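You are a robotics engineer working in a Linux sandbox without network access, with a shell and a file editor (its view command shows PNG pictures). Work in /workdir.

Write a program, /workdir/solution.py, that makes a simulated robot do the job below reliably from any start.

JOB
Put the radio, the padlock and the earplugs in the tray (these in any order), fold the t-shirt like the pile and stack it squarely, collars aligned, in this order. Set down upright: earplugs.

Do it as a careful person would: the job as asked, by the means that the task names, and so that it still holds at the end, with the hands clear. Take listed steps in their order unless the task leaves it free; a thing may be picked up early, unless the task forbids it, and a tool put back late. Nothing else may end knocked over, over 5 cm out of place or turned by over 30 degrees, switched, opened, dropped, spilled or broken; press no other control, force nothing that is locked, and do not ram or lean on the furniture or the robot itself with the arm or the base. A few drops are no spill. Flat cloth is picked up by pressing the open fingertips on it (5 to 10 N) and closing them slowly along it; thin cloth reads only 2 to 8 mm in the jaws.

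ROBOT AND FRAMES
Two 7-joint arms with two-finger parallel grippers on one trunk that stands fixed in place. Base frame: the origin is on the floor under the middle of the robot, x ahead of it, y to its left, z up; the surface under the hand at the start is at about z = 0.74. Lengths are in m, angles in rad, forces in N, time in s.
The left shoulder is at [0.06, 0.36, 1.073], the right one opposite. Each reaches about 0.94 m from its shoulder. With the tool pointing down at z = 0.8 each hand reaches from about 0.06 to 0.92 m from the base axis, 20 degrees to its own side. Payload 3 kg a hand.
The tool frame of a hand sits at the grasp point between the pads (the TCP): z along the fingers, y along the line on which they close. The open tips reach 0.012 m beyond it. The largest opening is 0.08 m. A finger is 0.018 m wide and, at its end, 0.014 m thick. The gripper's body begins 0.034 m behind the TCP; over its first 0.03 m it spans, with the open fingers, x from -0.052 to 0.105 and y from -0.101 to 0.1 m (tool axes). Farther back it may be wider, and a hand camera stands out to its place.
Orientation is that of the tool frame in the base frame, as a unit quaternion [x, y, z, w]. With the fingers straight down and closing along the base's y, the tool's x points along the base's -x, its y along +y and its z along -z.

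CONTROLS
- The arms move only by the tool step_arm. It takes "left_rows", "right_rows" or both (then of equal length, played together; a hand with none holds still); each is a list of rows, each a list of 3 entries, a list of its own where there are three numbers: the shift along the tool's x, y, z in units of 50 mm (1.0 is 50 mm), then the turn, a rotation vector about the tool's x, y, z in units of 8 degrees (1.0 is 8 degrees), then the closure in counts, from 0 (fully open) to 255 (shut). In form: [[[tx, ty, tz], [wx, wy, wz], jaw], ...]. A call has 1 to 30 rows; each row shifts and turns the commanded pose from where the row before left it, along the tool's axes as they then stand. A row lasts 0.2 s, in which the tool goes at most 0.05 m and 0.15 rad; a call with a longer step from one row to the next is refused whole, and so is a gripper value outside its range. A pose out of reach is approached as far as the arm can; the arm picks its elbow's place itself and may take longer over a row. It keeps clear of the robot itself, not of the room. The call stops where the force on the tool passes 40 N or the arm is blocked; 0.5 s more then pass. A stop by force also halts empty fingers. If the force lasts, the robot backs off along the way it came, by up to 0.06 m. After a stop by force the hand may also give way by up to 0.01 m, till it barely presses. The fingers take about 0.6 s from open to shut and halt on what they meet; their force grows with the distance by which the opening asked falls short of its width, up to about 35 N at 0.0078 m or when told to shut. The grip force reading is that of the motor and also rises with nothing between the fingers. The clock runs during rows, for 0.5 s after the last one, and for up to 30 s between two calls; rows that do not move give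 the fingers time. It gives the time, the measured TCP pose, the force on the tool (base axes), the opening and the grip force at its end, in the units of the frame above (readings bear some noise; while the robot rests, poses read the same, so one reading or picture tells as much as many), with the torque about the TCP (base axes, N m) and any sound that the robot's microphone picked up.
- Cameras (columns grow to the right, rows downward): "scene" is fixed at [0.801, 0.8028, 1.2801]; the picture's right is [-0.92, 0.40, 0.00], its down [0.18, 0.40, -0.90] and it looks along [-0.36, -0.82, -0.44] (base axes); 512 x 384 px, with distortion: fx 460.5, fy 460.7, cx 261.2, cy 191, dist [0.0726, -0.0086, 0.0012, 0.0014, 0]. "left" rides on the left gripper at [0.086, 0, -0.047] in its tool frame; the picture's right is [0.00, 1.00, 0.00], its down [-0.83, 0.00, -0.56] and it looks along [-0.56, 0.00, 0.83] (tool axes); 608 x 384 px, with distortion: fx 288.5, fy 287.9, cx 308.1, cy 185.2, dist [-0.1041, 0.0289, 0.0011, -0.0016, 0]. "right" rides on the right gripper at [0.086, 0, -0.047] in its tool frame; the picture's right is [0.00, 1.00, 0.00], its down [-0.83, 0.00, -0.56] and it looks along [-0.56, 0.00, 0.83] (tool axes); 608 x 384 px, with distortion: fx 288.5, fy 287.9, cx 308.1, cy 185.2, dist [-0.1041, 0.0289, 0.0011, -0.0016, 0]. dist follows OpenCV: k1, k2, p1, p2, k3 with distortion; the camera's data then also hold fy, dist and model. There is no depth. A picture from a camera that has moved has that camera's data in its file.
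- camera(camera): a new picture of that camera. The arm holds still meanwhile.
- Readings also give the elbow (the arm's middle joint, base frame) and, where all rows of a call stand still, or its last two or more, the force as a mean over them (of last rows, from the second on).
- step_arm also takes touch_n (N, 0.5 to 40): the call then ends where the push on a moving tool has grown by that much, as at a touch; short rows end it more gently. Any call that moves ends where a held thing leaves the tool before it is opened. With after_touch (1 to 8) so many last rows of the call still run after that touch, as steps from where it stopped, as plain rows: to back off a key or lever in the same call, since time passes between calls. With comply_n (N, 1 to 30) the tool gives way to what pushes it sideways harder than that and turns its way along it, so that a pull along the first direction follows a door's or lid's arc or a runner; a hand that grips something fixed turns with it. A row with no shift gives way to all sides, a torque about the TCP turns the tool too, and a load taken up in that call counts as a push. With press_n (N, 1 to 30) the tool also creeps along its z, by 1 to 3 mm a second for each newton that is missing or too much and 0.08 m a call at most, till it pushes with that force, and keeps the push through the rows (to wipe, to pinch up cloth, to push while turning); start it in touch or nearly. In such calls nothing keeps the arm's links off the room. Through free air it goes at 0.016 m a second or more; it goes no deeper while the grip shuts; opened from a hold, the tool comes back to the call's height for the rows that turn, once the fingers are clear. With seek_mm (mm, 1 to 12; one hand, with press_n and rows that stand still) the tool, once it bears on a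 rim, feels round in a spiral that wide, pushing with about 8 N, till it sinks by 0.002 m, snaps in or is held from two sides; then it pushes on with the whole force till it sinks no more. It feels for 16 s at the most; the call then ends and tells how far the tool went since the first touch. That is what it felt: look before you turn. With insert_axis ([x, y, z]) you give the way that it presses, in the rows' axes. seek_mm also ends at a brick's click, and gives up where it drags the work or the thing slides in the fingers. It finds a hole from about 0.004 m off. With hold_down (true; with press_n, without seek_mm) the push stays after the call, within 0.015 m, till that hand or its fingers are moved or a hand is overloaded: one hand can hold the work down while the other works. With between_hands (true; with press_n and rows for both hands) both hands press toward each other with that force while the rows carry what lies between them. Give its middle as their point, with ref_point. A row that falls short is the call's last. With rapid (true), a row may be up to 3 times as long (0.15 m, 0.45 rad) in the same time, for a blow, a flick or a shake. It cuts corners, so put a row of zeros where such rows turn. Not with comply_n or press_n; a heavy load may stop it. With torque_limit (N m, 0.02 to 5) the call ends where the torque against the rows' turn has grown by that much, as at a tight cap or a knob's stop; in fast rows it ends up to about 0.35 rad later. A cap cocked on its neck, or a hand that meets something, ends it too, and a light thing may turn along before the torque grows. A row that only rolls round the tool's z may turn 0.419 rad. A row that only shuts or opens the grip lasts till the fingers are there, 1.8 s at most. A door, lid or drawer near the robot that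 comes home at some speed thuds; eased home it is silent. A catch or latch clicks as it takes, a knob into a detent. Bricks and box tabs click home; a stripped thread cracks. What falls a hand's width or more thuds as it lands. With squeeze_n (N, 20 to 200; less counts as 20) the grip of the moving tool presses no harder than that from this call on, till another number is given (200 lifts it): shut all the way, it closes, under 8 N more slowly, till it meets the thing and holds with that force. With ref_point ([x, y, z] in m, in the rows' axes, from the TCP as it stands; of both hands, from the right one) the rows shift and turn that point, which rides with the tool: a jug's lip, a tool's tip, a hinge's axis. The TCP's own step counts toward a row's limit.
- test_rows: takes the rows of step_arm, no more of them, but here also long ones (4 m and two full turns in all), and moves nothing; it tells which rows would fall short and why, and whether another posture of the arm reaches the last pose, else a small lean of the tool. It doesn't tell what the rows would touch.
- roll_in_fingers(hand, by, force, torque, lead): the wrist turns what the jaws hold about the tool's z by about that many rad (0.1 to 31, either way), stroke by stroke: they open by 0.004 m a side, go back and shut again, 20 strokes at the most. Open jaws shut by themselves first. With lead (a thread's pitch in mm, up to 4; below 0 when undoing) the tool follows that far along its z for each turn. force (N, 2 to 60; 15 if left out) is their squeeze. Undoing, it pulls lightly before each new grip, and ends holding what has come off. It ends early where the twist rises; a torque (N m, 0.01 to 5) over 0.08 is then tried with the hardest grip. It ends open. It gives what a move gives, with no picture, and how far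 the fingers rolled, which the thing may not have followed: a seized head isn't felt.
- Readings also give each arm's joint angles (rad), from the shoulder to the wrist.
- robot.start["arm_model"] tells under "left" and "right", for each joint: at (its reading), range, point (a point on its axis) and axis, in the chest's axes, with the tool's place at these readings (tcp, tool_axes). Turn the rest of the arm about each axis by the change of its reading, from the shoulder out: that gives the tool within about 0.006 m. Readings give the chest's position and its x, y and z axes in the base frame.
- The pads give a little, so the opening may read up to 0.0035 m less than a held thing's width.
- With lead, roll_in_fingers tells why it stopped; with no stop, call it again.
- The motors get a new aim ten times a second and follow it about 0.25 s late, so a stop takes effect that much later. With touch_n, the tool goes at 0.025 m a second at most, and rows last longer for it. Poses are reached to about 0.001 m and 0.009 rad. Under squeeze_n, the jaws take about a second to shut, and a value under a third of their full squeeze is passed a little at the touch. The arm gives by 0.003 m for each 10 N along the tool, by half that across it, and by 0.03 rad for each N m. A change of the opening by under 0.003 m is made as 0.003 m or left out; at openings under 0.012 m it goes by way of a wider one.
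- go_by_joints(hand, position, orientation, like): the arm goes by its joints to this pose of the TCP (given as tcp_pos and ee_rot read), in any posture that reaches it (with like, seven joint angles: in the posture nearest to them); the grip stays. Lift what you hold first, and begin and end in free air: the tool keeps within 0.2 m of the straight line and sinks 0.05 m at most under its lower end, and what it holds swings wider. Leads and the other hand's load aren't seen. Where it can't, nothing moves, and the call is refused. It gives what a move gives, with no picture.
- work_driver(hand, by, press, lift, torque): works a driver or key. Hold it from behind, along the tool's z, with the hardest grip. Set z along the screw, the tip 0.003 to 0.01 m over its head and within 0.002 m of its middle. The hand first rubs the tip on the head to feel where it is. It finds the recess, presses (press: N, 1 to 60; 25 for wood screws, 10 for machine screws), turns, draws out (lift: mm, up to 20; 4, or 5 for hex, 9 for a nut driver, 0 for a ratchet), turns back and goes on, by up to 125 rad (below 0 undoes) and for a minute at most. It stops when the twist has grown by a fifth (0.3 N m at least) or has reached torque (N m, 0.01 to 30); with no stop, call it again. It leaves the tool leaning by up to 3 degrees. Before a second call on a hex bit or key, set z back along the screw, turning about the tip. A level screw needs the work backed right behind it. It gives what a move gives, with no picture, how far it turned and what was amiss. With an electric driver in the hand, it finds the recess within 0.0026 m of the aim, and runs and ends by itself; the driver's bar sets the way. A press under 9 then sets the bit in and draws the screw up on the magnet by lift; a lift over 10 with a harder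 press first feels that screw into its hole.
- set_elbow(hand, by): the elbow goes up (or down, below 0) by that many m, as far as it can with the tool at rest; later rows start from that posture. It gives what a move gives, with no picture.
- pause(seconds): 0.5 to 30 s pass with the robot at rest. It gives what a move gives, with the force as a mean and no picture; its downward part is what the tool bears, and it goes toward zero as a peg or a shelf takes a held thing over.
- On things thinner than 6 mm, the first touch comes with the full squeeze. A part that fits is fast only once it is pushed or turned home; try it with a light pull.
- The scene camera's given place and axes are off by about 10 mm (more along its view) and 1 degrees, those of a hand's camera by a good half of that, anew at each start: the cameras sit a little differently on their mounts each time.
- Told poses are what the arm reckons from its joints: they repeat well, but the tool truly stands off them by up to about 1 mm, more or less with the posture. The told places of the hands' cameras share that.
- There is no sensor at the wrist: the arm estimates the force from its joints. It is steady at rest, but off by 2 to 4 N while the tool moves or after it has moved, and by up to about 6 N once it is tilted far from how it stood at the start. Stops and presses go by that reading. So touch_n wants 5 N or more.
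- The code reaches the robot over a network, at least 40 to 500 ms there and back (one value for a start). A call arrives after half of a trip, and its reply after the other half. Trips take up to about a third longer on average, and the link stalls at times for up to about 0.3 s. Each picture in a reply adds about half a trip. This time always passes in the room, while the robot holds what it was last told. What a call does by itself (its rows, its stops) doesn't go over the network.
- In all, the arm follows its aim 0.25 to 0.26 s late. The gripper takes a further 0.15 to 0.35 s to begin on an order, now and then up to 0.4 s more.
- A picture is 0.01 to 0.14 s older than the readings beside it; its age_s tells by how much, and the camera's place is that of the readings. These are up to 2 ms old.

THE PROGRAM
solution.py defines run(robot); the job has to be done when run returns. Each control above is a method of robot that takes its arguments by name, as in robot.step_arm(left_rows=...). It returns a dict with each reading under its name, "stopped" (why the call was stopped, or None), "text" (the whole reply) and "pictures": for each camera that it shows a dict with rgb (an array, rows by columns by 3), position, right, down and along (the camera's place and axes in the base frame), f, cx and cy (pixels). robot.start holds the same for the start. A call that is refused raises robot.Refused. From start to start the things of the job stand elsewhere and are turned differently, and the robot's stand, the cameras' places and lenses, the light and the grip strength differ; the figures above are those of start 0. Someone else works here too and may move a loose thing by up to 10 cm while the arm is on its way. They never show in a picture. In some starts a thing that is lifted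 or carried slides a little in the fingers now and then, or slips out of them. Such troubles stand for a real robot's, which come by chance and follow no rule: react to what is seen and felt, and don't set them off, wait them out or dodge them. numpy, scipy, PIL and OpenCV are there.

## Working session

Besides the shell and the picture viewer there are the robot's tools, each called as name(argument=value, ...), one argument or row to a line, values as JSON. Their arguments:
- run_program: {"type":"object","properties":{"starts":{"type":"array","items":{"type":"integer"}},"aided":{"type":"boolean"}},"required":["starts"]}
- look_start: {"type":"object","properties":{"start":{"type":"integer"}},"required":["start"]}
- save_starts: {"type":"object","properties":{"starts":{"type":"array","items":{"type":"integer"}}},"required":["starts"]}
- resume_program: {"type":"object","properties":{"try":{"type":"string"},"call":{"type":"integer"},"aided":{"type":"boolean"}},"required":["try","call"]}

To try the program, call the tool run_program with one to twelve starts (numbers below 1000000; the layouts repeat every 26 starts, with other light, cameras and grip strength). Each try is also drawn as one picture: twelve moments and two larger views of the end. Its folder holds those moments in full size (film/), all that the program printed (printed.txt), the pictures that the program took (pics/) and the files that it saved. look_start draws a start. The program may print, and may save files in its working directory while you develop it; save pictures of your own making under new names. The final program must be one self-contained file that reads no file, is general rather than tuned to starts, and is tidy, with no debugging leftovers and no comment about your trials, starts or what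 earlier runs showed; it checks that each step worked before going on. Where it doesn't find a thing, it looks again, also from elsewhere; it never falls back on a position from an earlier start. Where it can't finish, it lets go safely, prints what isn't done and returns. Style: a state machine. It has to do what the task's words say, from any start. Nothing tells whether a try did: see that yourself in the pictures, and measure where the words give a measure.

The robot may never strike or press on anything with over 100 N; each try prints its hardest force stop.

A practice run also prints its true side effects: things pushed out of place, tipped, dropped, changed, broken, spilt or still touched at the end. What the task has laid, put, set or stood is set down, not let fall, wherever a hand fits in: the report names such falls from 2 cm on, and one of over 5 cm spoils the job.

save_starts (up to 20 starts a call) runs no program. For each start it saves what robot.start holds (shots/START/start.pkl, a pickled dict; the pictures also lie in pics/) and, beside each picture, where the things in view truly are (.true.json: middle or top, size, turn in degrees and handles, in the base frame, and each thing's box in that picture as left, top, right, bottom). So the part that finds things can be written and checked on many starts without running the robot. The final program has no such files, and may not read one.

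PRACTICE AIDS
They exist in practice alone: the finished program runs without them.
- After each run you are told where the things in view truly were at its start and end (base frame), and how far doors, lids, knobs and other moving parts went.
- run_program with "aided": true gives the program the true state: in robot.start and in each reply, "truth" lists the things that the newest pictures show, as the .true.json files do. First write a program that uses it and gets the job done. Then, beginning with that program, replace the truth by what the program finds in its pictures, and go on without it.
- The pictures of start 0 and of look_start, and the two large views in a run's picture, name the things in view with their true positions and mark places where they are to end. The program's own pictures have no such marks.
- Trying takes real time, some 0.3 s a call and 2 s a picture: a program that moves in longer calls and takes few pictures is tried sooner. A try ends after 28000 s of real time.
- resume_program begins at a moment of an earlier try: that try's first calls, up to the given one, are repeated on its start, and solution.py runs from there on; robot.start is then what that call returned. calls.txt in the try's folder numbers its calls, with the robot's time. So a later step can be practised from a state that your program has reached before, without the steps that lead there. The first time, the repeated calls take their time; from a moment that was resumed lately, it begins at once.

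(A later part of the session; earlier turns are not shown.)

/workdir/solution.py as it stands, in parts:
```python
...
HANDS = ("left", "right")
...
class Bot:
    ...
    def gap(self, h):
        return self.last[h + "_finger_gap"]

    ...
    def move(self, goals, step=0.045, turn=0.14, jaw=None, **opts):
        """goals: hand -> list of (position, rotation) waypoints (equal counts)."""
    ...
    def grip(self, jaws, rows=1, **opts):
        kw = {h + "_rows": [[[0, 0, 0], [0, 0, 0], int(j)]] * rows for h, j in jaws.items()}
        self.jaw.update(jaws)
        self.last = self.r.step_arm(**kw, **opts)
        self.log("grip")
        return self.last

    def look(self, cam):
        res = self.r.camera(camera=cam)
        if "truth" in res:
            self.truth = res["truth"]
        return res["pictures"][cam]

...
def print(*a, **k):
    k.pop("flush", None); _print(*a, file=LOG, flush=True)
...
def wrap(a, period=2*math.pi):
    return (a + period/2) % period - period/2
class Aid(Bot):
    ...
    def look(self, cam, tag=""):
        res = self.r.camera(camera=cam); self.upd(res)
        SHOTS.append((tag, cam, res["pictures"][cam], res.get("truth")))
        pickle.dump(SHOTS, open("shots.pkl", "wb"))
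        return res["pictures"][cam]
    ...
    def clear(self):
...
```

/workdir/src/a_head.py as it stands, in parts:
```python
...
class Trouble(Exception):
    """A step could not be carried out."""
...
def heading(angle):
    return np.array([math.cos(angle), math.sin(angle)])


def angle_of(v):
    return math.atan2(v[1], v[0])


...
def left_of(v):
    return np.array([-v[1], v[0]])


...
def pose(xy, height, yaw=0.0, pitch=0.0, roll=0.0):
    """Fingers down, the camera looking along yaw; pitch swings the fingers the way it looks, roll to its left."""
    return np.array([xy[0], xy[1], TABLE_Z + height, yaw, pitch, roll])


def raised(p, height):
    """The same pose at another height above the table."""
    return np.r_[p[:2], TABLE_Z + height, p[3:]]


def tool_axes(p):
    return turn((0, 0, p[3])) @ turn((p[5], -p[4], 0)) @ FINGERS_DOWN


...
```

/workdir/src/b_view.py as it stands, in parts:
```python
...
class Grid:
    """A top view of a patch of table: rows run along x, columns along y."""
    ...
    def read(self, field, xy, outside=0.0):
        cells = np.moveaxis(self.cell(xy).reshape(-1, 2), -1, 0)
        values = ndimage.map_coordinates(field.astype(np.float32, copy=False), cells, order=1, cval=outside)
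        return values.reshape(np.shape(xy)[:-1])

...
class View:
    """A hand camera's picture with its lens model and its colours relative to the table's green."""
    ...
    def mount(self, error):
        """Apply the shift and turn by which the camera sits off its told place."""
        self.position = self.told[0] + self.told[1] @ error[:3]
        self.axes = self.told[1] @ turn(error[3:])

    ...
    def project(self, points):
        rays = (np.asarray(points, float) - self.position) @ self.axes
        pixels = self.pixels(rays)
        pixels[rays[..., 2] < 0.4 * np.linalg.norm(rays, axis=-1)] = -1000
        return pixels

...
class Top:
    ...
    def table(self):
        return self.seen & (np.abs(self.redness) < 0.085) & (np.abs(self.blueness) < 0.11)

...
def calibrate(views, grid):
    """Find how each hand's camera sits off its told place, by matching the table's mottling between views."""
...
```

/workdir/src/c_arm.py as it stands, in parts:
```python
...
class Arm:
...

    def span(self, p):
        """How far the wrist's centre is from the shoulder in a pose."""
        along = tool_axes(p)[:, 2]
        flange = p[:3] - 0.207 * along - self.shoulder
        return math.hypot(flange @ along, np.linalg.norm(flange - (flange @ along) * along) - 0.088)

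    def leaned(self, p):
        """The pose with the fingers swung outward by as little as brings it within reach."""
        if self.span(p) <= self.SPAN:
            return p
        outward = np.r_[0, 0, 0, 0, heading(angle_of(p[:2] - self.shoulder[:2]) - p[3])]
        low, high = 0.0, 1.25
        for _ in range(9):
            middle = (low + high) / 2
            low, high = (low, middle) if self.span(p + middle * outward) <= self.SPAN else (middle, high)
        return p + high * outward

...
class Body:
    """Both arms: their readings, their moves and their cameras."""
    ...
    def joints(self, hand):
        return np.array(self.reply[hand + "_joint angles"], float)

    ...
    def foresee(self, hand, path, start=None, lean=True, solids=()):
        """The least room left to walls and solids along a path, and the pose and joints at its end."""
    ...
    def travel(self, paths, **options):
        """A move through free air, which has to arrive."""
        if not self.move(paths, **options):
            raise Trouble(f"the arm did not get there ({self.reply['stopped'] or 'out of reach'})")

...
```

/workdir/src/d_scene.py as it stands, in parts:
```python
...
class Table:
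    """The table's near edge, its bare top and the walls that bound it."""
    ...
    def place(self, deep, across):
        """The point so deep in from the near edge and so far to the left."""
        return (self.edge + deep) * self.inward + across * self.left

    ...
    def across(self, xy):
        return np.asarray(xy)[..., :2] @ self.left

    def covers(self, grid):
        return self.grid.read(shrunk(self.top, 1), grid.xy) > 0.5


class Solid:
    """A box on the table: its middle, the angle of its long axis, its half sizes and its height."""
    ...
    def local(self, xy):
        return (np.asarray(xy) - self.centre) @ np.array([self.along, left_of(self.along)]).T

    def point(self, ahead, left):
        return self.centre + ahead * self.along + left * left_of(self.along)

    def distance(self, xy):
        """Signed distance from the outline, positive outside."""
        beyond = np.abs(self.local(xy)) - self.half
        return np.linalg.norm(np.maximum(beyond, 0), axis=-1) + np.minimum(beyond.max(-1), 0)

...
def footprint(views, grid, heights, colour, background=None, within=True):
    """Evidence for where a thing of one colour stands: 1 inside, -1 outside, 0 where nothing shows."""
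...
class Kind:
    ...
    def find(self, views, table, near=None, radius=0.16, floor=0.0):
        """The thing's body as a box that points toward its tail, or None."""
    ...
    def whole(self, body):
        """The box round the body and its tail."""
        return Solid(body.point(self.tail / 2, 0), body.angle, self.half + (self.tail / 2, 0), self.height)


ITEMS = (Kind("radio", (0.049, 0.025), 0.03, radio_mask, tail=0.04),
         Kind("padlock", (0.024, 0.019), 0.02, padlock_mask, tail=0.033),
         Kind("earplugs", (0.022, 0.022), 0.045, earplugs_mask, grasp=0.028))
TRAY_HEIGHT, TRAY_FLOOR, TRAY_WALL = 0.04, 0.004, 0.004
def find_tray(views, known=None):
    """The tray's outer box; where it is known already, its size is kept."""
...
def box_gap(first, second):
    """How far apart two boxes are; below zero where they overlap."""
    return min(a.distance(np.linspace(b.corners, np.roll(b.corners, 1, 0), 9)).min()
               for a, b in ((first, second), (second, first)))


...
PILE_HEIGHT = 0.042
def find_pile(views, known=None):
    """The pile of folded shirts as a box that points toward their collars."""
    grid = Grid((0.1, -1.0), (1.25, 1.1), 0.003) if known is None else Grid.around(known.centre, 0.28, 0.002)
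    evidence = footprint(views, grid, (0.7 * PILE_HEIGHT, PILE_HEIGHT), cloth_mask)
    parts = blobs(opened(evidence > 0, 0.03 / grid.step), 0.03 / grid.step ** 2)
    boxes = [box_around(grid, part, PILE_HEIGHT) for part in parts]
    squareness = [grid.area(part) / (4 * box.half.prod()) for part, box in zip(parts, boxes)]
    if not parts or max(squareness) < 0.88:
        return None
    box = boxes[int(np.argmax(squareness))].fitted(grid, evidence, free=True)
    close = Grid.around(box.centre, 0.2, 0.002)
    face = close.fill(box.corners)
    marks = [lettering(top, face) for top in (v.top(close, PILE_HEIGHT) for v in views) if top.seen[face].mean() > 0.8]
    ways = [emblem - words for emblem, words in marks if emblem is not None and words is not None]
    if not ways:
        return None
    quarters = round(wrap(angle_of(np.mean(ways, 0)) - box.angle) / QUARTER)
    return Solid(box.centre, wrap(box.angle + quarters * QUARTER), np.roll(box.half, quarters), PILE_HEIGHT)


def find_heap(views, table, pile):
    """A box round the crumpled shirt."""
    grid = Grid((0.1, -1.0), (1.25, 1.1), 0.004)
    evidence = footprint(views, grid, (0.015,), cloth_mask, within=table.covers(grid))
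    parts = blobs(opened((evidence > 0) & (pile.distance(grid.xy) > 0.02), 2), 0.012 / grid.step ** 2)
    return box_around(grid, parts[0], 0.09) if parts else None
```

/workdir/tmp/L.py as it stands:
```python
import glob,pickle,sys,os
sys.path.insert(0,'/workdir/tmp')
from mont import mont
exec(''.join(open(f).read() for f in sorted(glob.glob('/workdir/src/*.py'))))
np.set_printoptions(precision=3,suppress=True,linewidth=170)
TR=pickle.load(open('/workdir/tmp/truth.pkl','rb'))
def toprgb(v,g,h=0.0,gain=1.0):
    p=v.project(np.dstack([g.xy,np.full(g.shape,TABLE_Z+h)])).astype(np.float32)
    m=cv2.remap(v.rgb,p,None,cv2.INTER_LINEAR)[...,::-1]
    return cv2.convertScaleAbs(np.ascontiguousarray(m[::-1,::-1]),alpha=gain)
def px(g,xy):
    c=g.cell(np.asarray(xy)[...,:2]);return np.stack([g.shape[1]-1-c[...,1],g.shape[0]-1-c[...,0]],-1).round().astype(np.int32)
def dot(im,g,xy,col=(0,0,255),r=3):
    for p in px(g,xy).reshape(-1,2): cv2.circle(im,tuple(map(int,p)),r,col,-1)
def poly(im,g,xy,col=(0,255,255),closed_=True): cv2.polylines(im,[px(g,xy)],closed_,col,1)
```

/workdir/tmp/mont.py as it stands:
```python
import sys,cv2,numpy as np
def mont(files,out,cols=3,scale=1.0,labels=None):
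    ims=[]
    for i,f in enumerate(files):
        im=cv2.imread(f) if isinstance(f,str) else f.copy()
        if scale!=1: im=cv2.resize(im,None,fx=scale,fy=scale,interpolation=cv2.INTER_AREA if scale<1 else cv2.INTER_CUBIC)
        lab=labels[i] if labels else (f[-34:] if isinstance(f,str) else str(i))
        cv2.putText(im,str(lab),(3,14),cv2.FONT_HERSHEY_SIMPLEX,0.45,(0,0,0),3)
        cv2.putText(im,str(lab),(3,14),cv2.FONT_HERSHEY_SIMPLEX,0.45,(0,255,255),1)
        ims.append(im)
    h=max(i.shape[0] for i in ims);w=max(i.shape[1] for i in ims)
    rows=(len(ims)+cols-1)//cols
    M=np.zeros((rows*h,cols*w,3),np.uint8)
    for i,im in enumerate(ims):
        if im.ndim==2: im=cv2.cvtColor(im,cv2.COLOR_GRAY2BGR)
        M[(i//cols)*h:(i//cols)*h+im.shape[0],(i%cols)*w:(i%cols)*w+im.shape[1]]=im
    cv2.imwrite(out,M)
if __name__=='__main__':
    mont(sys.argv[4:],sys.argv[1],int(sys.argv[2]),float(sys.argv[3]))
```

View /workdir/tmp/a.png

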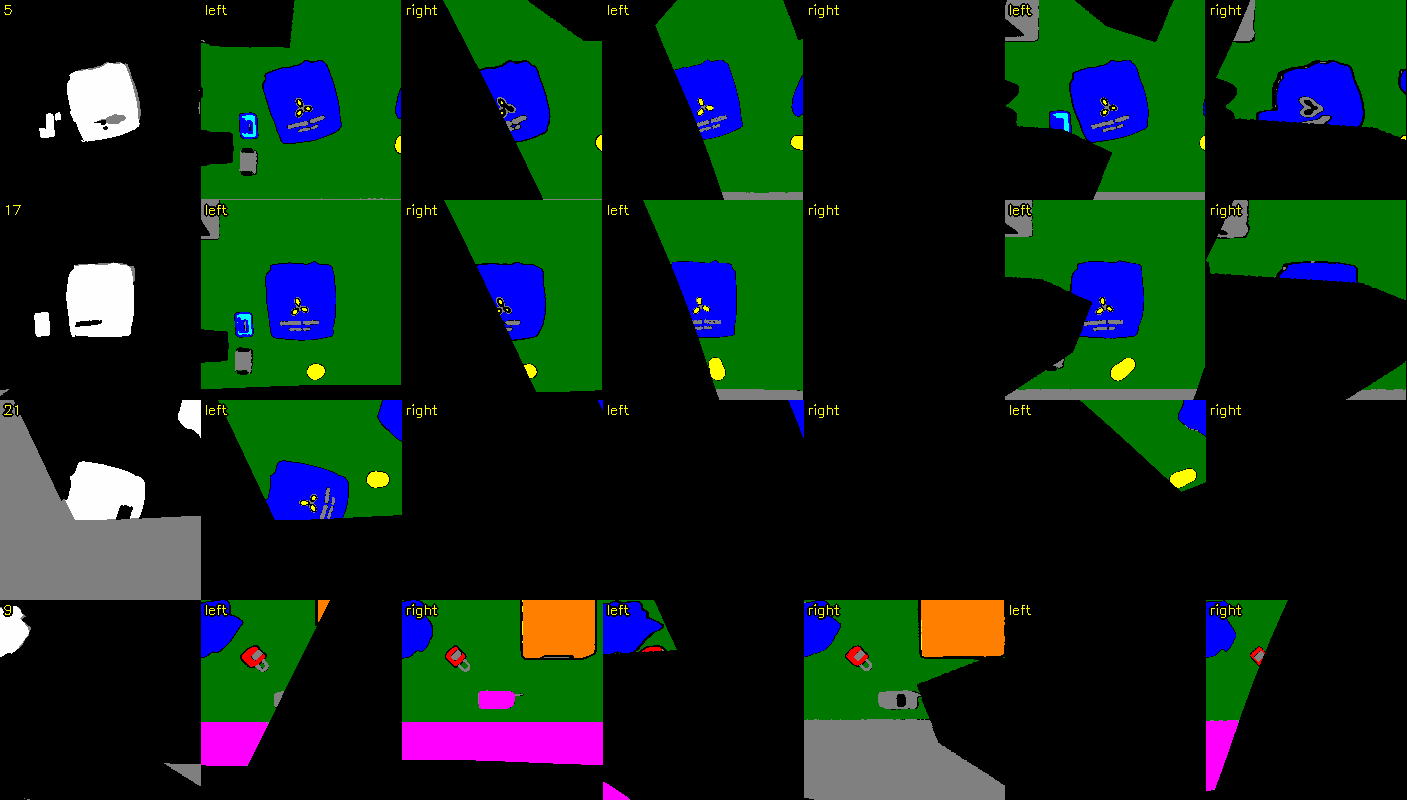

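```bash
cd /workdir && python3 - <<'E'
s=open('src/d_scene.py').read()
s=s.replace("(0.7 * PILE_HEIGHT, PILE_HEIGHT), cloth_mask)","(0.7 * PILE_HEIGHT, PILE_HEIGHT), cloth_mask, lambda t: t.table)")
s=s.replace("footprint(views, grid, (0.015,), cloth_mask, within=table.covers(grid))","footprint(views, grid, (0.015,), cloth_mask, lambda t: t.table, table.covers(grid))")
open('src/d_scene.py','w').write(s)
E
cat > src/e_items.py <<'E'


# ---------------------------------------------------------------- planning how a thing goes into the tray

class Transfer:
    """One thing's way from where it lies to where it is set down."""

    HOVER = 0.12

    def __init__(self, kind, box, hand, grasp):
        self.kind, self.box, self.hand, self.grasp = kind, box, hand, grasp
        self.goal, self.floor = None, 0.0

    @property
    def opening(self):
        return min(0.08, 2 * self.kind.half[1] + 0.028)

    def holding(self, box):
        """The hand's pose that holds the thing in this grasp when the thing is at that box."""
        p = pose(box.point(*self.box.local(self.grasp[:2])), self.kind.grasp, *self.grasp[3:])
        return p + (0, 0, 0, box.angle - self.box.angle, 0, 0)

    def fingers(self, p, opening):
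        """The room that the fingers take near their tips."""
        return Solid(p[:2], p[3], (0.011 + 0.03 * abs(p[4]), opening / 2 + 0.02), 0.0)

    def approach(self, here):
        height = max(here[2] - TABLE_Z, self.HOVER)
        cruise = np.clip(height, 0.18, 0.3)
        near = np.linalg.norm(here[:2] - self.grasp[:2]) < 0.04
        return ([] if near else [raised(here, max(height, cruise)), raised(self.grasp, cruise)]) + [raised(self.grasp, self.HOVER)]

    def carry(self, solids):
        """The lift and the way to above the goal, no higher than what is in between demands."""
        end = self.holding(self.goal)
        line = np.linspace(self.grasp[:2], end[:2], 40)
        over = [s.height for s in solids if s.distance(line).min() < 0.03 + self.kind.half[0] + self.kind.tail]
        height = self.kind.grasp + max(over + [0.01]) + 0.011
        return [raised(self.grasp, height), raised(end, height)]

    def landing(self):
        return raised(self.holding(self.goal), self.kind.grasp + self.floor)


def grasps(body, hand, kind, box, solids):
    """Ways for a hand to take a thing, most convenient first, each with the arm's state when it holds."""
    arm, here, options = body.arms[hand], body.pose(hand), []
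    bearing = angle_of(box.centre - arm.shoulder[:2])
    for yaw in arm.yaws(box.centre, box.angle, math.pi if kind.tail else math.pi / 4):
        for pitch, shift in itertools.product((0.0, -0.2, 0.13, -0.4), (0.0, -0.022) if kind.half[0] > 0.04 else (0.0,)):
            way = Transfer(kind, box, hand, pose(box.point(shift, 0), kind.grasp, yaw, pitch))
            crowding = min([box_gap(way.fingers(way.grasp, way.opening), s) for s in solids] + [0.01])
            if arm.span(way.grasp) < arm.SPAN + 0.012:
                cost = 0.15 * abs(yaw - bearing) + 4 * abs(pitch) + 40 * abs(shift) + 100 * (0.01 - crowding)
                options.append((cost, way))
    for _, way in sorted(options, key=lambda o: o[0])[:14]:
        hard = [s for s in solids if s.height < 0.06]
        room, state = body.foresee(hand, way.approach(here) + [way.grasp], lean=False, solids=hard)
        if room > 0.008:
            yield way, state


def tray_slots(way, tray, contents, shoulder):
    """Places in the tray with room for the thing and the fingers, those that leave most room free first."""
    kind, slots = way.kind, []
    inner = Solid(tray.centre, tray.angle, tray.half - TRAY_WALL - 0.003, 0)
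    offsets = np.array(list(itertools.product(np.arange(-0.072, 0.073, 0.006), repeat=2)))
    places = np.array([tray.point(*o) for o in offsets])
    facing = 0.0 if kind.tail else way.grasp[3]
    for quarter in range(-5, 6):
        angle = way.box.angle + wrap(tray.angle - way.box.angle - facing, QUARTER) + quarter * QUARTER
        box = Solid((0, 0), angle, kind.half, kind.height)
        shapes = kind.whole(box), way.fingers(way.holding(box), 2 * kind.half[1] + 0.012)
        rim = np.concatenate([np.linspace(s.corners, np.roll(s.corners, 1, 0), 7).reshape(-1, 2) for s in shapes])
        points = places[:, None] + rim
        room = np.min([-inner.distance(points)] + [s.distance(points) for s in contents], (0, 2))
        score = (20 * np.minimum(room, 0.011) + np.linalg.norm(places + shapes[0].centre - tray.centre, axis=1)
                 - 0.3 * np.linalg.norm(places - shoulder[:2], axis=1) - 0.004 * abs(quarter))
        for signs in itertools.product((-1, 1), repeat=2):
            allowed = np.flatnonzero((room > 0.003) & (offsets * signs >= 0).all(1))
            if len(allowed):
                best = allowed[score[allowed].argmax()]
                slots.append((score[best], Solid(places[best], angle, kind.half, kind.height)))
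    return [box for _, box in sorted(slots, key=lambda s: -s[0])]


def handover_spots(way, table, solids, shoulders):
    """Free places on the table, those that both hands reach best first."""
    places = np.array([table.place(deep, table.across(way.box.centre) + across)
                       for deep in np.arange(0.07, 0.3, 0.02) for across in np.arange(-0.6, 0.6, 0.02)])
    places = places[np.min([s.distance(places) for s in solids], 0) > 0.075]
    reach = np.linalg.norm(places - shoulders[OTHER[way.hand]][:2], axis=1)
    cost = 3 * np.maximum(reach - 0.68, 0) + np.linalg.norm(places - way.box.centre, axis=1)
    return [Solid(places[i], way.box.angle, way.kind.half, way.kind.height) for i in np.argsort(cost)[:12] if reach[i] < 0.75]


def workable(body, way, state, goals, floor, solids):
    """Give the transfer the first of these goals that the arm can serve; tell whether there was one."""
    arm, tried = body.arms[way.hand], 0
    for way.goal in goals:
        way.floor = floor
        end = way.landing()
        if arm.span(end) > arm.SPAN + 0.012 or not np.isclose(arm.yaws(end[:2], end[3]), end[3]).any():
            continue
        hard = [s for s in solids if s.height < 0.06]
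        if body.foresee(way.hand, way.carry(solids) + [end, raised(end, way.HOVER)], state, False, hard)[0] > 0.008:
            return True
        tried += 1
        if tried > 5:
            break
    return False
E
cat > src/j_job.py <<'E'


# ---------------------------------------------------------------- the state machine

class Job:
    """Each state does one step, checks it and returns the state that comes next."""

    LIMITS = {"survey": 3, "choose_item": 24, "pick_item": 20, "place_item": 12, "check_item": 12}

    def __init__(self, robot):
        self.body = Body(robot)
        self.shoulders = {h: arm.shoulder for h, arm in self.body.arms.items()}
        self.table = self.tray = self.pile = self.heap = self.way = None
        self.items, self.stowed, self.given_up = {}, set(), set()
        self.visits = {}
        self.stacked = False

    def run(self, state="survey"):
        while state != "finish":
            state = self.step(state)
        self.finish()

    def step(self, state):
        self.visits[state] = self.visits.get(state, 0) + 1
        if self.visits[state] > self.LIMITS.get(state, 4):
            return "finish"
        try:
            return getattr(self, state)()
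        except (Trouble, self.body.robot.Refused) as trouble:
            return self.recover(state, trouble)

    def recover(self, state, trouble):
        print(f"{state}: {trouble}")
        self.let_go()
        if state == "survey":
            return "survey"
        return "check_item" if state.endswith("_item") and self.way else "finish"

    def let_go(self):
        """Set down whatever the hands hold, open them and lift them clear."""
        for hand in HANDS:
            if self.body.jaws[hand] == 255 and self.body.gap(hand) > 0.001:
                self.body.move({hand: [raised(self.body.pose(hand), 0.013)]}, touch_n=6, lean=False)
                self.body.grip({hand: self.body.gap(hand) + 0.02}, rows=3)
        for hand in HANDS:
            here = self.body.pose(hand)
            if here[2] < TABLE_Z + 0.14:
                self.body.move({hand: [raised(here, 0.15)]}, speed=0.12)

    def finish(self):
        self.let_go()
        missing = [f"the {kind.name} not in the tray" for kind in ITEMS if kind.name not in self.stowed]
        missing += [] if self.stacked else ["the t-shirt not folded and stacked"]
        print("Not done: " + ", ".join(missing) if missing else "Done.")

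    # ------------------------------------------------------------ looking

    def go(self, hand, options, **keywords):
        """Take the first of these paths that is free; tell whether there was one."""
        for path in options:
            if self.body.foresee(hand, path)[0] > 0.012:
                self.body.travel({hand: path}, **keywords)
                return True
        return False

    def park(self, hand):
        here, home = self.body.pose(hand), self.shoulders[hand][:2]
        lifted = raised(here, max(here[2] - TABLE_Z, 0.2))
        if np.linalg.norm(here[:2] - home - (0.36, 0)) > 0.1 or here[2] < TABLE_Z + 0.19:
            self.go(hand, ([lifted, pose(home + (ahead, SIDE[hand] * out), 0.34)]
                           for ahead, out in ((0.36, 0.04), (0.36, -0.04), (0.3, -0.14))), speed=0.35, spin=1.2)

    def overlook(self, xy, height=0.3, hands=None):
        """A picture from above a place, by a hand that can get there; None if neither can."""
        for hand in hands or sorted(HANDS, key=lambda h: np.linalg.norm(self.shoulders[h][:2] - xy)):
            here = self.body.pose(hand)
            lifted = raised(here, max(here[2] - TABLE_Z, 0.17))
            bearing = angle_of(xy - self.shoulders[hand][:2])
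            yaws = [here[3]] + [bearing - SIDE[hand] * k * 0.8 for k in range(4)]
            goals = [pose(xy + (0.06 - back * height) * heading(yaw), height, yaw, pitch)
                     for back, pitch in ((0.15, -0.25), (0.5, 0.0)) for yaw in yaws]
            paths = [[lifted, g] for g in goals if self.body.arms[hand].span(g) < Arm.SPAN]
            if paths:
                self.make_way(hand, xy)
                if self.go(hand, paths, speed=0.35, spin=1.2, opening=0.08):
                    return self.body.look(hand)
        return None

    def make_way(self, hand, *places):
        """Park the other hand if it is near where this one is going."""
        line = np.concatenate([np.linspace(self.body.pose(hand)[:2], xy, 10) for xy in places])
        if np.linalg.norm(line - self.body.pose(OTHER[hand])[:2], axis=1).min() < 0.4:
            self.park(OTHER[hand])

    def survey(self):
        """Find the table and its walls, calibrate the hand cameras, and find all things of the job."""
        body, start = self.body, self.body.robot.start
        first = self.visits["survey"] == 1
        views = [body.view(start["pictures"][h], h) for h in HANDS] if first else [body.look(h) for h in HANDS]
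        ahead = 0.42 + 0.06 * (self.visits["survey"] - 1)
        vantages = (("left", (ahead, 0.16), 0.58, 0.0, -0.25), ("right", (ahead, -0.25), 0.58, 0.0, -0.25),
                    ("left", (ahead + 0.16, 0.25), 0.4, -1.3, -0.15), ("left", (ahead + 0.08, 0.3), 0.42, 1.2, -0.15),
                    ("left", (ahead, 0.44), 0.42, 0.0, -0.1), ("right", (ahead + 0.12, -0.2), 0.4, 1.3, -0.15),
                    ("right", (ahead + 0.08, -0.2), 0.42, -0.7, -0.15))
        for number, (hand, xy, height, yaw, pitch) in enumerate(vantages):
            paths = ([pose(np.add(xy, shift), height, yaw, pitch)] for shift in ((0, 0), (-0.06, 0.1)))
            if self.go(hand, paths, speed=0.35, spin=1.2, opening=0.08):
                views.append(body.look(hand))
            if number < 2:
                body.walls = Table(views, self.shoulders.values()).walls
        for view in views:
            view.mount(np.zeros(6))
        body.mounts = calibrate(views, Grid((0.2, -0.8), (1.2, 0.9), 0.003))
        for view in views:
            view.mount(body.mounts[view.hand])
        self.table = Table(views, self.shoulders.values())
        body.walls = self.table.walls
        self.tray, self.pile = find_tray(views), find_pile(views)
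        if self.tray is None or self.pile is None:
            raise Trouble("the tray or the pile is not in view")
        self.heap = find_heap(views, self.table, self.pile)
        self.items = {kind.name: kind.find(views, self.table) for kind in ITEMS}
        return "choose_item"

    # ------------------------------------------------------------ things into the tray

    def solids(self, but=None):
        others = [k.whole(self.items[k.name]) for k in ITEMS if k is not but and self.items[k.name] is not None]
        return [s for s in (self.tray, self.pile, self.heap) if s is not None] + others

    def contents(self, but):
        return [k.whole(self.items[k.name]) for k in ITEMS if k is not but and k.name in self.stowed]

    def search(self, kind):
        """Look for a thing from above where it was last seen, then along the whole table."""
        last = self.items[kind.name]
        middle = self.table.across(self.tray.centre)
        places = [] if last is None else [last.centre]
        for xy in places + [self.table.place(0.22, middle + across) for across in (0.05, 0.35, 0.65)]:
            view = self.overlook(xy, 0.36)
            box = view and kind.find([view], self.table)
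            if box is not None:
                return kind.find([view], self.table, box.centre) or box
        return None

    def aim(self, way, state):
        """Choose the transfer's place in the tray."""
        slots = tray_slots(way, self.tray, self.contents(way.kind), self.shoulders[way.hand])
        return workable(self.body, way, state, slots, TRAY_FLOOR, self.solids(way.kind))

    def plan(self, kind):
        """A transfer into the tray, else one to a spot where the other hand can take over."""
        box, solids = self.items[kind.name], self.solids(kind)
        hands = sorted(HANDS, key=lambda h: np.linalg.norm(self.shoulders[h][:2] - self.tray.centre))
        for hand in hands:
            if np.linalg.norm(self.shoulders[hand][:2] - self.tray.centre) < 0.9:
                for way, state in grasps(self.body, hand, kind, box, solids):
                    if self.aim(way, state):
                        return way
        for way, state in grasps(self.body, hands[1], kind, box, solids):
            if workable(self.body, way, state, handover_spots(way, self.table, solids, self.shoulders), 0.0, solids):
                return way
        return None

    def choose_item(self):
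        todo = [kind for kind in ITEMS if kind.name not in self.stowed | self.given_up]
        for kind in todo:
            if self.items[kind.name] is None:
                self.items[kind.name] = self.search(kind)
            self.way = self.items[kind.name] and self.plan(kind)
            if self.way:
                return "pick_item"
        self.given_up.update(kind.name for kind in todo)
        return "read_shirt"

    def pick_item(self):
        body, way = self.body, self.way
        hand, kind = way.hand, way.kind
        self.make_way(hand, way.grasp[:2], way.goal.centre)
        body.travel({hand: way.approach(body.pose(hand))}, speed=0.3, spin=1.2, opening=way.opening, lean=False)
        box = self.items[kind.name] = kind.find([body.look(hand)], self.table, way.box.centre)
        if box is None:
            self.items[kind.name] = way.box
            return "check_item"
        box.angle = way.box.angle + wrap(box.angle - way.box.angle)
        if np.linalg.norm(box.centre - way.box.centre) > 0.012 or abs(box.angle - way.box.angle) > 0.15:
            return "choose_item"
        way.grasp, way.box = way.holding(box), box
        body.travel({hand: [raised(way.grasp, 0.09), raised(way.grasp, kind.height + 0.022)]}, speed=0.15, lean=False)
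        if not body.move({hand: [way.grasp]}, speed=0.05, touch_n=8, lean=False):
            raise Trouble(f"the fingers met something beside the {kind.name}")
        body.grip({hand: 0.0})
        if not self.holds(way):
            raise Trouble(f"the {kind.name} is not in the grip")
        return "place_item"

    def holds(self, way):
        return abs(self.body.gap(way.hand) - 2 * way.kind.half[1]) < 0.008

    def place_item(self):
        body, way = self.body, self.way
        hand, kind = way.hand, way.kind
        for goal in way.carry(self.solids(kind)):
            if not (body.move({hand: [goal]}, speed=0.17, lean=False) and self.holds(way)):
                raise Trouble(f"the {kind.name} did not arrive")
        if way.floor and self.tray_moved(body.look(hand)):
            way.grasp, way.box = raised(body.pose(hand), kind.grasp), way.goal
            if not self.aim(way, (body.pose(hand), body.joints(hand))):
                raise Trouble("no place in the tray can be reached")
            return "place_item"
        landing = way.landing()
        body.move({hand: [landing - (0, 0, 0.006, 0, 0, 0)]}, speed=0.05, touch_n=6, lean=False)
        if body.pose(hand)[2] > landing[2] + 0.02:
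            body.move({hand: [raised(landing, 0.09)]}, speed=0.1, lean=False)
            way.grasp, way.box = raised(body.pose(hand), kind.grasp), way.goal
            self.tray = find_tray([body.look(hand)], self.tray) or self.tray
            if self.aim(way, (body.pose(hand), body.joints(hand))):
                return "place_item"
            raise Trouble(f"the {kind.name} met something on the way down")
        body.grip({hand: 2 * kind.half[1] + 0.012}, rows=3)
        self.items[kind.name] = way.goal
        body.travel({hand: [raised(landing, way.HOVER)]}, speed=0.15, lean=False)
        return "check_item"

    def tray_moved(self, view):
        tray = find_tray([view], self.tray)
        if tray is None or np.abs(tray.corners - self.tray.corners).max() < 0.012:
            return False
        self.tray = tray
        return True

    def check_item(self):
        """See where the thing last handled is now."""
        kind = self.way.kind
        view = self.body.look(self.way.hand)
        box = kind.find([view], self.table, self.body.pose(self.way.hand)[:2], floor=TRAY_FLOOR) or self.search(kind)
        self.items[kind.name] = box
        if box is None:
            self.given_up.add(kind.name)
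        elif self.tray.distance(kind.whole(box).corners).max() < 0.002:
            self.stowed.add(kind.name)
        return "choose_item"

    def read_shirt(self):
        return "finish"


def run(robot):
    Job(robot).run()
E
cat > dev/dbg.py <<'E'


# ======================================================= development only
import pickle, os, traceback
LOG = open("log.txt", "w")
T0 = time.time()
SHOTS = []
np.set_printoptions(precision=3, suppress=True, linewidth=200)
def log(*a):
    print(*a, file=LOG, flush=True)
class Spy:
    def __init__(s, r, n=0):
        s.r = r; s.start = r.start; s.Refused = r.Refused; s.n = n; s.truth = {}; s.state = ""
    def __getattr__(s, name):
        f = getattr(s.r, name)
        def call(**k):
            s.n += 1
            res = f(**k)
            for t in res.get("truth") or []: s.truth[t["name"]] = t
            if name != "camera":
                rows = [v for kk, v in k.items() if kk.endswith("_rows")]
                opts = {kk: v for kk, v in k.items() if not kk.endswith("_rows")}
                log(f"  #{s.n} [{res['clock']:.1f}|{time.time()-T0:.0f}] {name[:4]} n={len(rows[0]) if rows else ''} {opts or ''}", *[
                    f"{h[0]}:{np.round(res[h+'_tcp_pos'],3)} g{res[h+'_finger_gap']*1000:.1f} F{np.round(res[h+'_contact_force'],0)}" for h in HANDS if h + "_rows" in k or not rows],
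                    (res["stopped"] or "")[:70])
            return res
        return call
_view = Body.view
def view_(s, picture, hand):
    v = _view(s, picture, hand)
    ok, png = cv2.imencode(".png", v.rgb)
    pic = {k: x for k, x in picture.items() if k != "rgb"}
    SHOTS.append(dict(state=s.robot.state, n=s.robot.n, hand=hand, pic=pic, png=png, gap=s.gap(hand), clear=np.packbits(v.clear), mount=s.mounts[hand], truth=dict(s.robot.truth)))
    with open("shots.pkl", "ab") as f: pickle.dump(SHOTS[-1], f)
    log(f"  #{s.robot.n} look {hand} shot {len(SHOTS)-1}")
    return v
Body.view = view_
def plain(o):
    if isinstance(o, dict): return {k: plain(v) for k, v in o.items() if k not in ("robot", "pictures")}
    if isinstance(o, (list, tuple)): return type(o)(plain(v) for v in o)
    if type(o).__name__ == "Kind": return {"__kind__": o.name}
    if type(o).__name__ == "View": return None
    if hasattr(o, "__dict__") and type(o).__name__ in globals(): return {"__class__": type(o).__name__, **plain(o.__dict__)}
    return o
def unplain(o):
    if isinstance(o, dict):
        if "__kind__" in o: return [k for k in ITEMS if k.name == o["__kind__"]][0]
        d = {k: unplain(v) for k, v in o.items() if k != "__class__"}
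        if "__class__" in o:
            x = object.__new__(globals()[o["__class__"]]); x.__dict__.update(d); return x
        return d
    if isinstance(o, (list, tuple)): return type(o)(unplain(v) for v in o)
    return o
_step = Job.step
def step_(s, state):
    spy = s.body.robot
    spy.state = state
    log(f"STATE {state} after #{spy.n} cpu {time.process_time():.1f}")
    import zlib
    with open(f"state_{spy.n}.pkl", "wb") as f: f.write(zlib.compress(pickle.dumps((state, plain(s))), 1))
    if state in STOP_AT: return "finish"
    return _step(s, state)
Job.step = step_
_rec = Job.recover
def rec_(s, state, trouble):
    log("TROUBLE", state, trouble, "line", traceback.extract_tb(trouble.__traceback__)[1].lineno)
    return _rec(s, state, trouble)
Job.recover = rec_
STOP_AT = ()
RESUME = None
def run(robot):
    if RESUME and "arm_model" not in robot.start or RESUME and robot.start["clock"] > 0:
        import zlib
        path, n, first = RESUME
        state, data = pickle.loads(zlib.decompress(open(f"/workdir/runs/{path}/state_{n}.pkl", "rb").read()))
        job = unplain(data); job.body.robot = Spy(robot, n)
        job.run(first or state)
    else:
        Job(Spy(robot)).run()
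E
cat > build.sh <<'E'
#!/bin/bash
# build.sh [extra python appended after the dev hooks] ; build.sh final
cd /workdir
if [ "$1" = final ]; then cat src/*.py > solution.py; else cat src/*.py dev/dbg.py > solution.py; for a in "$@"; do if [ -f "$a" ]; then cat "$a"; else echo "$a"; fi >> solution.py; done; fi
python3 -m py_compile solution.py && echo built
E
chmod +x build.sh && ./build.sh
cat > tmp/fake.py <<'E'
# kinematic dry run of the item planner on true layouts
from L import *
import time
for n in range(26):
    st=pickle.load(open(f'shots/{n}/start.pkl','rb'));T=TR[n]
    class R: start=st;Refused=KeyError
    J=Job(R);b=J.body
    ty=math.radians(45 if n==21 else 0);u=heading(ty);l=left_of(u)
    tc=np.array(T['tray']['centre'][:2])
    tb=object.__new__(Table);tb.inward=u;tb.left=l;tb.edge=(tc@u-0.3) if n!=15 else 0.44;J.table=tb
    b.walls=[(l,tc@l-0.187),(-u,-tb.edge-0.8)]
    S=lambda t,h,off=0:Solid(np.array(t['centre'][:2])-off*heading(math.radians(t['yaw']+90)),math.radians(t['yaw']+90),h,t['size'][2])
    J.tray=S(T['tray'],(0.108,0.1));J.pile=S(T['pile_top'],(0.11,0.1)) if 'pile_top' in T else None
    if J.pile: J.pile.height=0.042
    J.heap=Solid(T['blue t-shirt']['centre'][:2],-1.0+ty,(0.118,0.083),0.09)
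    J.items={k.name:S(T[k.name],k.half,k.tail/2) for k in ITEMS}
    s=str(n)
    for k in ITEMS:
        for rep in range(2):
            t0=time.time();w=J.plan(k)
            if w is None: s+=f' | {k.name} NONE';break
            s+=f' | {k.name[:3]} {w.hand[0]} y{w.grasp[3]:.1f} p{w.grasp[4]:.2f} ->{np.round(J.tray.local(k.whole(w.goal).centre),3) if w.floor else np.round(w.goal.centre,2)} y{w.landing()[3]:.1f} {time.time()-t0:.1f}s'
            _,(p,q)=b.foresee(w.hand,w.approach(b.pose(w.hand))+[w.grasp]+w.carry(J.solids(k))+[w.landing(),raised(w.landing(),0.12)],lean=False)
            b.reply=dict(b.reply);b.reply[w.hand+'_tcp_pos']=p[:3];b.reply[w.hand+'_ee_rot']=Rotation.from_matrix(tool_axes(p)).as_quat();b.reply[w.hand+'_joint angles']=q;b.yaw[w.hand]=p[3]
            J.items[k.name]=w.goal
            if w.floor: J.stowed.add(k.name);break
    print(s)
E
PYTHONPATH=$PYTHONPATH:tmp python3 tmp/fake.py
```

```text
built
0 | rad r y1.3 p0.00 ->[-0.036  0.008] y1.6 0.1s | pad r y1.2 p0.00 ->[0.047 0.036] y3.1 0.1s | ear l y-0.5 p0.00 ->[0.51 0.14] y-0.5 0.4s | ear r y3.4 p0.00 ->[ 0.06  -0.036] y0.5 0.8s
1 | rad r y-1.4 p0.00 ->[-0.036  0.01 ] y-1.6 0.1s | pad r y0.5 p0.00 ->[0.047 0.036] y0.0 0.1s | ear r y0.9 p0.13 ->[ 0.042 -0.054] y-1.7 1.2s
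2 | rad r y0.3 p0.00 ->[-0.016  0.03 ] y-0.0 0.1s | pad r y-0.0 p0.00 ->[-0.048 -0.046] y-1.6 0.1s | ear r y1.2 p0.13 ->[ 0.036 -0.048] y-1.2 1.1s
3 | rad r y-1.4 p0.00 ->[-0.036  0.008] y-1.6 0.1s | pad r y0.9 p0.00 ->[0.05  0.036] y0.0 0.1s | ear l y0.2 p0.00 ->[0.41 0.23] y0.2 0.1s | ear l y-0.5 p0.00 ->[0.41 0.23] y-0.5 2.1s
4 | rad r y1.2 p0.00 ->[-0.036  0.008] y1.6 0.1s | pad r y1.0 p0.00 ->[0.047 0.036] y0.0 0.1s | ear l y1.0 p0.00 ->[0.51 0.14] y1.0 0.0s | ear r y1.8 p0.00 ->[ 0.042 -0.048] y-1.0 0.4s
5 | rad r y1.7 p0.00 ->[-0.036  0.01 ] y1.6 0.1s | pad r y-0.7 p0.00 ->[0.05  0.036] y0.0 0.1s | ear r y2.4 p0.13 ->[ 0.042 -0.054] y-1.6 1.3s
6 | rad r y-0.9 p0.00 ->[-0.036  0.01 ] y-1.6 0.1s | pad r y-0.6 p0.00 ->[0.048 0.044] y-1.6 0.2s | ear l y-0.6 p0.00 ->[0.46 0.19] y-0.6 1.8s | ear l y-0.6 p0.00 ->[0.46 0.19] y-0.6 1.8s
7 | rad r y1.8 p0.00 ->[-0.016  0.03 ] y0.0 0.1s | pad r y0.4 p0.00 ->[-0.048 -0.046] y-1.6 0.1s | ear r y1.0 p0.13 ->[ 0.036 -0.048] y-1.8 0.1s
8 | rad r y-0.5 p0.00 ->[-0.016  0.03 ] y0.0 0.1s | pad r y2.6 p0.00 ->[-0.048 -0.046] y-1.6 0.2s | ear r y1.0 p0.00 ->[ 0.036 -0.048] y-1.8 0.1sTraceback (most recent call last):
  File "/workdir/tmp/fake.py", line 13, in <module>
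    J.tray=S(T['tray'],(0.108,0.1));J.pile=S(T['pile_top'],(0.11,0.1)) if 'pile_top' in T else None
           ~^^^^^^^^^^^^^^^^^^^^^^^
  File "/workdir/tmp/fake.py", line 12, in <lambda>
    S=lambda t,h,off=0:Solid(np.array(t['centre'][:2])-off*heading(math.radians(t['yaw']+90)),math.radians(t['yaw']+90),h,t['size'][2])
                                                                                                                          ~^^^^^^^^
KeyError: 'size'
```

```bash
cd /workdir && python3 - <<'E'
s=open('src/c_arm.py').read()
old=s[s.index("    def span(self, p):"):s.index("    def leaned(")]
s=s.replace(old,'''    def wrist(self, places, p):
        """Where the wrist's centre and its bulge would be with the TCP at these places, turned like pose p."""
        along = tool_axes(p)[:, 2]
        flange = places - 0.207 * along
        back = self.shoulder - flange
        back -= (back @ along)[..., None] * along
        back /= np.linalg.norm(back, axis=-1, keepdims=True)
        return flange + 0.088 * back, flange + 0.088 * back + 0.075 * back @ np.cross(np.eye(3), along)

    def span(self, p):
        """How far the wrist's centre is from the shoulder in a pose."""
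        return np.linalg.norm(self.wrist(p[:3], p)[0] - self.shoulder)

    def fits(self, places, p, walls):
        """A quick guess at whether the arm has reach and room with its TCP at these places."""
        centre, bulge = self.wrist(places, p)
        roomy = [bulge[..., :2] @ normal - offset > 0.098 for normal, offset in walls]
        return np.all(roomy + [np.linalg.norm(centre - self.shoulder, axis=-1) < self.SPAN + 0.012], 0)

''')
open('src/c_arm.py','w').write(s)
s=open('src/e_items.py').read()
s=s.replace('''            way = Transfer(kind, box, hand, pose(box.point(shift, 0), kind.grasp, yaw, pitch))
''','''            way = Transfer(kind, Solid(box.centre, yaw + wrap(box.angle - yaw) if kind.tail else yaw, box.half, box.height),
                           hand, pose(box.point(shift, 0), kind.grasp, yaw, pitch))
''')
old=s[s.index("def tray_slots("):s.index("def handover_spots")]
s=s.replace(old,'''def tray_slots(body, way, tray, contents, table):
    """Places in the tray with room for the thing and the fingers; the handiest corner is kept for last."""
    kind, arm, slots = way.kind, body.arms[way.hand], []
    inner = Solid(tray.centre, tray.angle, tray.half - TRAY_WALL - 0.003, 0)
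    places = np.array([tray.point(*o) for o in itertools.product(np.arange(-0.07, 0.071, 0.005), repeat=2)])
    handiest = tray.centre + 0.1 * (table.left - table.inward)
    for quarter in range(-3, 4):
        angle = way.box.angle + wrap(tray.angle - way.box.angle, QUARTER) + quarter * QUARTER
        box = Solid((0, 0), angle, kind.half, kind.height)
        hold = way.holding(box)
        if not np.isclose(arm.yaws(tray.centre, hold[3]), hold[3]).any():
            continue
        shapes = kind.whole(box), way.fingers(hold, 2 * kind.half[1] + 0.012)
        rim = np.concatenate([np.linspace(s.corners, np.roll(s.corners, 1, 0), 5).reshape(-1, 2) for s in shapes])
        points = places[:, None] + rim
        room = np.min([-inner.distance(points)] + [s.distance(points) for s in contents], (0, 2))
        middles = places + shapes[0].centre
        packing = np.linalg.norm(middles - handiest, axis=1) + np.abs(tray.local(middles)).max(1)
        score = 25 * np.minimum(room, 0.011 if kind.tail else 0.016) + packing - 0.006 * abs(quarter)
        allowed = (room > 0.003) & arm.fits(np.c_[places, np.zeros(len(places))] + hold[:3], hold, body.walls)
        for _ in range(3):
            if allowed.any():
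                best = np.argmax(np.where(allowed, score, -1))
                slots.append((score[best], Solid(places[best], angle, kind.half, kind.height)))
                allowed &= (places - places[best]) @ table.left > 0.008
    return [box for _, box in sorted(slots, key=lambda s: -s[0])]


''')
old=s[s.index("def workable("):]
s=s.replace(old,'''def workable(body, way, state, goals, floor, solids):
    """Give the transfer the first of these goals that the arm can serve; tell whether there was one."""
    way.floor = floor
    for way.goal in goals[:12]:
        path = way.carry(solids) + [way.landing(), raised(way.landing(), way.HOVER)]
        if body.foresee(way.hand, path, state, False, [s for s in solids if s.height < 0.06])[0] > 0.008:
            return True
    return False
''')
open('src/e_items.py','w').write(s)
s=open('src/j_job.py').read()
s=s.replace("tray_slots(way, self.tray, self.contents(way.kind), self.shoulders[way.hand])","tray_slots(self.body, way, self.tray, self.contents(way.kind), self.table)")
s=s.replace("box.angle = way.box.angle + wrap(box.angle - way.box.angle)\n","box.angle = way.box.angle + (wrap(box.angle - way.box.angle) if kind.tail else 0.0)\n")
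open('src/j_job.py','w').write(s)
s=open('tmp/fake.py').read()
s=s.replace("t['size'][2])","t.get('size',[0,0,0.04])[2])").replace("math.radians(t['yaw']+90)","math.radians(t.get('yaw',-90)+90)")
open('tmp/fake.py','w').write(s)
E
PYTHONPATH=$PYTHONPATH:tmp python3 tmp/fake.py
```

```text
0 | rad r y1.3 p0.00 ->[0.035 0.   ] y1.6 0.0s | pad r y1.2 p0.00 ->[-0.046 -0.02 ] y0.0 0.1s | ear r y4.2 p-0.20 ->[-0.045  0.03 ] y1.6 0.1s
1 | rad r y-1.4 p0.00 ->[ 0.035 -0.01 ] y-1.6 0.0s | pad r y0.5 p0.00 ->[-0.048 -0.01 ] y0.0 0.1s | ear r y0.9 p0.00 ->[-0.045  0.06 ] y1.6 0.1s
2 | rad r y0.3 p0.00 ->[ 0.035 -0.01 ] y-1.6 0.0s | pad r y-0.0 p0.00 ->[-0.048 -0.02 ] y0.0 0.1s | ear r y1.2 p0.00 ->[-0.045  0.03 ] y1.6 0.1s
3 | rad r y-1.4 p0.00 ->[0.035 0.01 ] y-1.6 0.0s | pad r y0.9 p0.00 ->[-0.045  0.002] y-1.6 0.1s | ear l y0.2 p0.00 ->[0.41 0.23] y0.2 0.1s | ear l y-0.5 p0.00 ->[0.41 0.23] y-0.5 0.8s
4 | rad r y1.2 p0.00 ->[0.035 0.   ] y1.6 0.0s | pad r y1.0 p0.00 ->[-0.048 -0.02 ] y0.0 0.0s | ear l y1.0 p0.00 ->[0.51 0.14] y1.0 0.1s | ear r y1.0 p0.00 ->[-0.045  0.03 ] y1.6 0.1s
5 | rad r y1.7 p0.00 ->[ 0.035 -0.01 ] y1.6 0.0s | pad r y-0.7 p0.00 ->[-0.046 -0.01 ] y0.0 0.1s | ear r y1.6 p0.00 ->[-0.045  0.06 ] y1.6 0.1s
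6 | rad r y-0.9 p0.00 ->[ 0.035 -0.01 ] y-1.6 0.0s | pad r y-0.6 p0.00 ->[-0.045 -0.026] y-1.6 0.1s | ear r y0.9 p0.00 ->[-0.045  0.06 ] y-1.6 0.1s
7 | rad r y1.8 p0.00 ->[0.035 0.01 ] y1.6 0.1s | pad r y0.4 p0.00 ->[-0.048 -0.01 ] y0.0 0.1s | ear r y1.0 p0.13 ->[-0.045  0.06 ] y-1.6 0.1s
8 | rad r y-0.5 p0.00 ->[ 0.035 -0.01 ] y-1.6 0.1s | pad r y-0.6 p0.00 ->[-0.046 -0.02 ] y0.0 0.1s | ear r y1.0 p0.00 ->[-0.045  0.03 ] y1.6 0.1s
9 | rad r y-1.6 p0.00 ->[ 0.035 -0.01 ] y-1.6 0.1s | pad r y0.8 p0.00 ->[-0.046 -0.035] y0.0 0.1s | ear r y1.6 p0.00 ->[-0.045  0.015] y1.6 0.1s
10 | rad r y-0.3 p0.00 ->[ 0.035 -0.01 ] y-1.6 0.1s | pad r y2.2 p0.00 ->[-0.048 -0.01 ] y0.0 0.1s | ear r y1.1 p0.00 ->[-0.045  0.06 ] y1.6 0.1s
11 | rad r y1.0 p0.00 ->[ 0.035 -0.01 ] y1.6 0.0s | pad r y0.5 p0.00 ->[-0.046 -0.01 ] y0.0 0.1s | ear l y-0.4 p0.00 ->[0.46 0.2 ] y-0.4 0.1s | ear r y1.2 p0.00 ->[-0.045  0.06 ] y1.6 0.1s
12 | rad r y1.0 p0.00 ->[ 0.035 -0.01 ] y1.6 0.0s | pad r y0.5 p0.00 ->[-0.047 -0.005] y0.0 0.1s | ear r y0.8 p0.00 ->[-0.045  0.06 ] y-1.6 0.1s
13 | rad r y-1.4 p0.00 ->[ 0.035 -0.01 ] y-1.6 0.1s | pad r y1.4 p0.00 ->[-0.045  0.007] y-1.6 0.1s | ear l y-0.3 p0.00 ->[0.46 0.14] y-0.3 0.9s | ear l y-0.3 p0.00 ->[0.46 0.14] y-0.3 0.8s
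14 | radio NONE | pad l y-0.7 p0.00 ->[ 0.54 -0.15] y-0.7 0.1s | pad l y-0.7 p0.00 ->[ 0.54 -0.15] y-0.7 0.1s | ear l y-0.2 p0.00 ->[0.46 0.18] y-0.2 0.2s | ear l y-0.2 p0.00 ->[0.46 0.18] y-0.2 0.1s
15 | rad r y-0.5 p0.00 ->[0.005 0.03 ] y-1.2 0.1s | pad r y-0.3 p0.00 ->[-0.003 -0.045] y-1.2 0.1s | ear l y-0.2 p0.00 ->[0.51 0.14] y-0.2 0.8s | ear l y-0.2 p0.00 ->[0.51 0.14] y-0.2 0.7s
16 | rad r y0.3 p0.00 ->[ 0.035 -0.01 ] y1.6 0.0s | pad r y0.6 p0.13 ->[-0.049 -0.025] y0.0 0.0s | ear r y0.6 p0.00 ->[-0.045  0.025] y-1.6 0.1s
17 | rad r y0.2 p0.00 ->[ 0.035 -0.01 ] y-1.6 0.0s | pad r y-1.1 p0.00 ->[-0.045  0.012] y-1.6 0.2s | ear r y4.3 p-0.40 ->[-0.045 -0.06 ] y1.6 0.1s
18 | rad r y0.6 p0.00 ->[ 0.03 -0.01] y1.6 0.0s | pad r y-0.6 p0.00 ->[-0.048 -0.035] y0.0 0.1s | ear r y-0.6 p0.00 ->[-0.07  0.04] y0.0 0.1s
19 | rad r y-1.4 p0.00 ->[0.035 0.01 ] y-1.6 0.0s | pad r y1.1 p0.00 ->[-0.045 -0.026] y-1.6 0.1s | ear l y0.3 p0.00 ->[0.56 0.1 ] y0.3 0.1s | ear r y0.3 p0.00 ->[-0.045  0.06 ] y-1.6 0.1s
20 | rad r y-0.6 p0.00 ->[ 0.035 -0.01 ] y-1.6 0.1s | pad r y-0.9 p0.00 ->[-0.046 -0.02 ] y0.0 0.1s | ear r y1.1 p0.00 ->[-0.045  0.03 ] y1.6 0.1s
21 | rad l y-0.6 p0.00 ->[-0.025  0.035] y0.8 0.0s | padlock NONE | earplugs NONE
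22 | rad r y-0.3 p0.00 ->[ 0.035 -0.01 ] y-1.6 0.1s | pad r y-0.6 p0.00 ->[-0.046 -0.01 ] y0.0 0.0s | ear r y1.1 p0.13 ->[-0.045  0.06 ] y-1.6 0.1s
23 | rad r y-1.7 p0.00 ->[ 0.035 -0.01 ] y-1.6 0.1s | pad r y-0.5 p0.00 ->[-0.045 -0.041] y-1.6 0.1s | ear r y0.7 p0.00 ->[-0.045  0.03 ] y-1.6 0.1s
24 | rad r y0.7 p0.00 ->[ 0.02 -0.03] y0.0 0.1s | pad r y-0.3 p0.00 ->[0.045 0.044] y-1.6 0.1s | ear r y3.6 p-0.40 ->[-0.035  0.055] y1.6 0.1s
25 | radio NONE | pad r y1.5 p0.00 ->[ 0.047 -0.035] y0.0 0.1s | ear r y1.0 p0.00 ->[0.035 0.055] y1.6 0.1s
```

```bash
cd /workdir && cat > tmp/t.py <<'E'
from L import *
CAL=pickle.load(open('tmp/cal.pkl','rb'))
print(TR[14]['tray'],TR[9]['tray'])
ims=[];labs=[]
for n,w in ((0,-0.587),(5,-0.537),(25,-0.737)):
    out,T=pickle.load(open(f'runs/004_start{n}/survey.pkl','rb'))
    V=[View(p,h) for h,p,r in out]
    for v in V: v.mount(CAL[n][v.hand])
    st=pickle.load(open(f'shots/{n}/start.pkl','rb'))
    xs,zs=np.meshgrid(np.arange(0.0,1.1,0.002),np.arange(1.3,0.7,-0.002))
    for v in (V[1],V[3],View(st['pictures']['scene'],'left')):
        p=v.project(np.dstack([xs,np.full(xs.shape,w),zs])).astype(np.float32)
        im=np.ascontiguousarray(cv2.remap(v.rgb,p,None,cv2.INTER_LINEAR)[...,::-1])
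        for z in (0.74,0.84,0.94): cv2.line(im,(0,int((1.3-z)/0.002)),(550,int((1.3-z)/0.002)),(0,0,255),1)
        ims.append(im);labs.append(f'{n}')
mont(ims,'tmp/a.png',3,1.0,labs)
E
PYTHONPATH=$PYTHONPATH:tmp python3 tmp/t.py
```

```text
{'name': 'tray', 'centre': [0.69, -0.35, 0.76], 'size': [0.19, 0.21, 0.04], 'yaw': -90.0, 'tilt': 0, 'foot_top_z': [0.74, 0.78], 'box': [135, 143, 238, 194]} {'centre': [0.69, -0.65, 0.76], 'yaw': -90.0}
```

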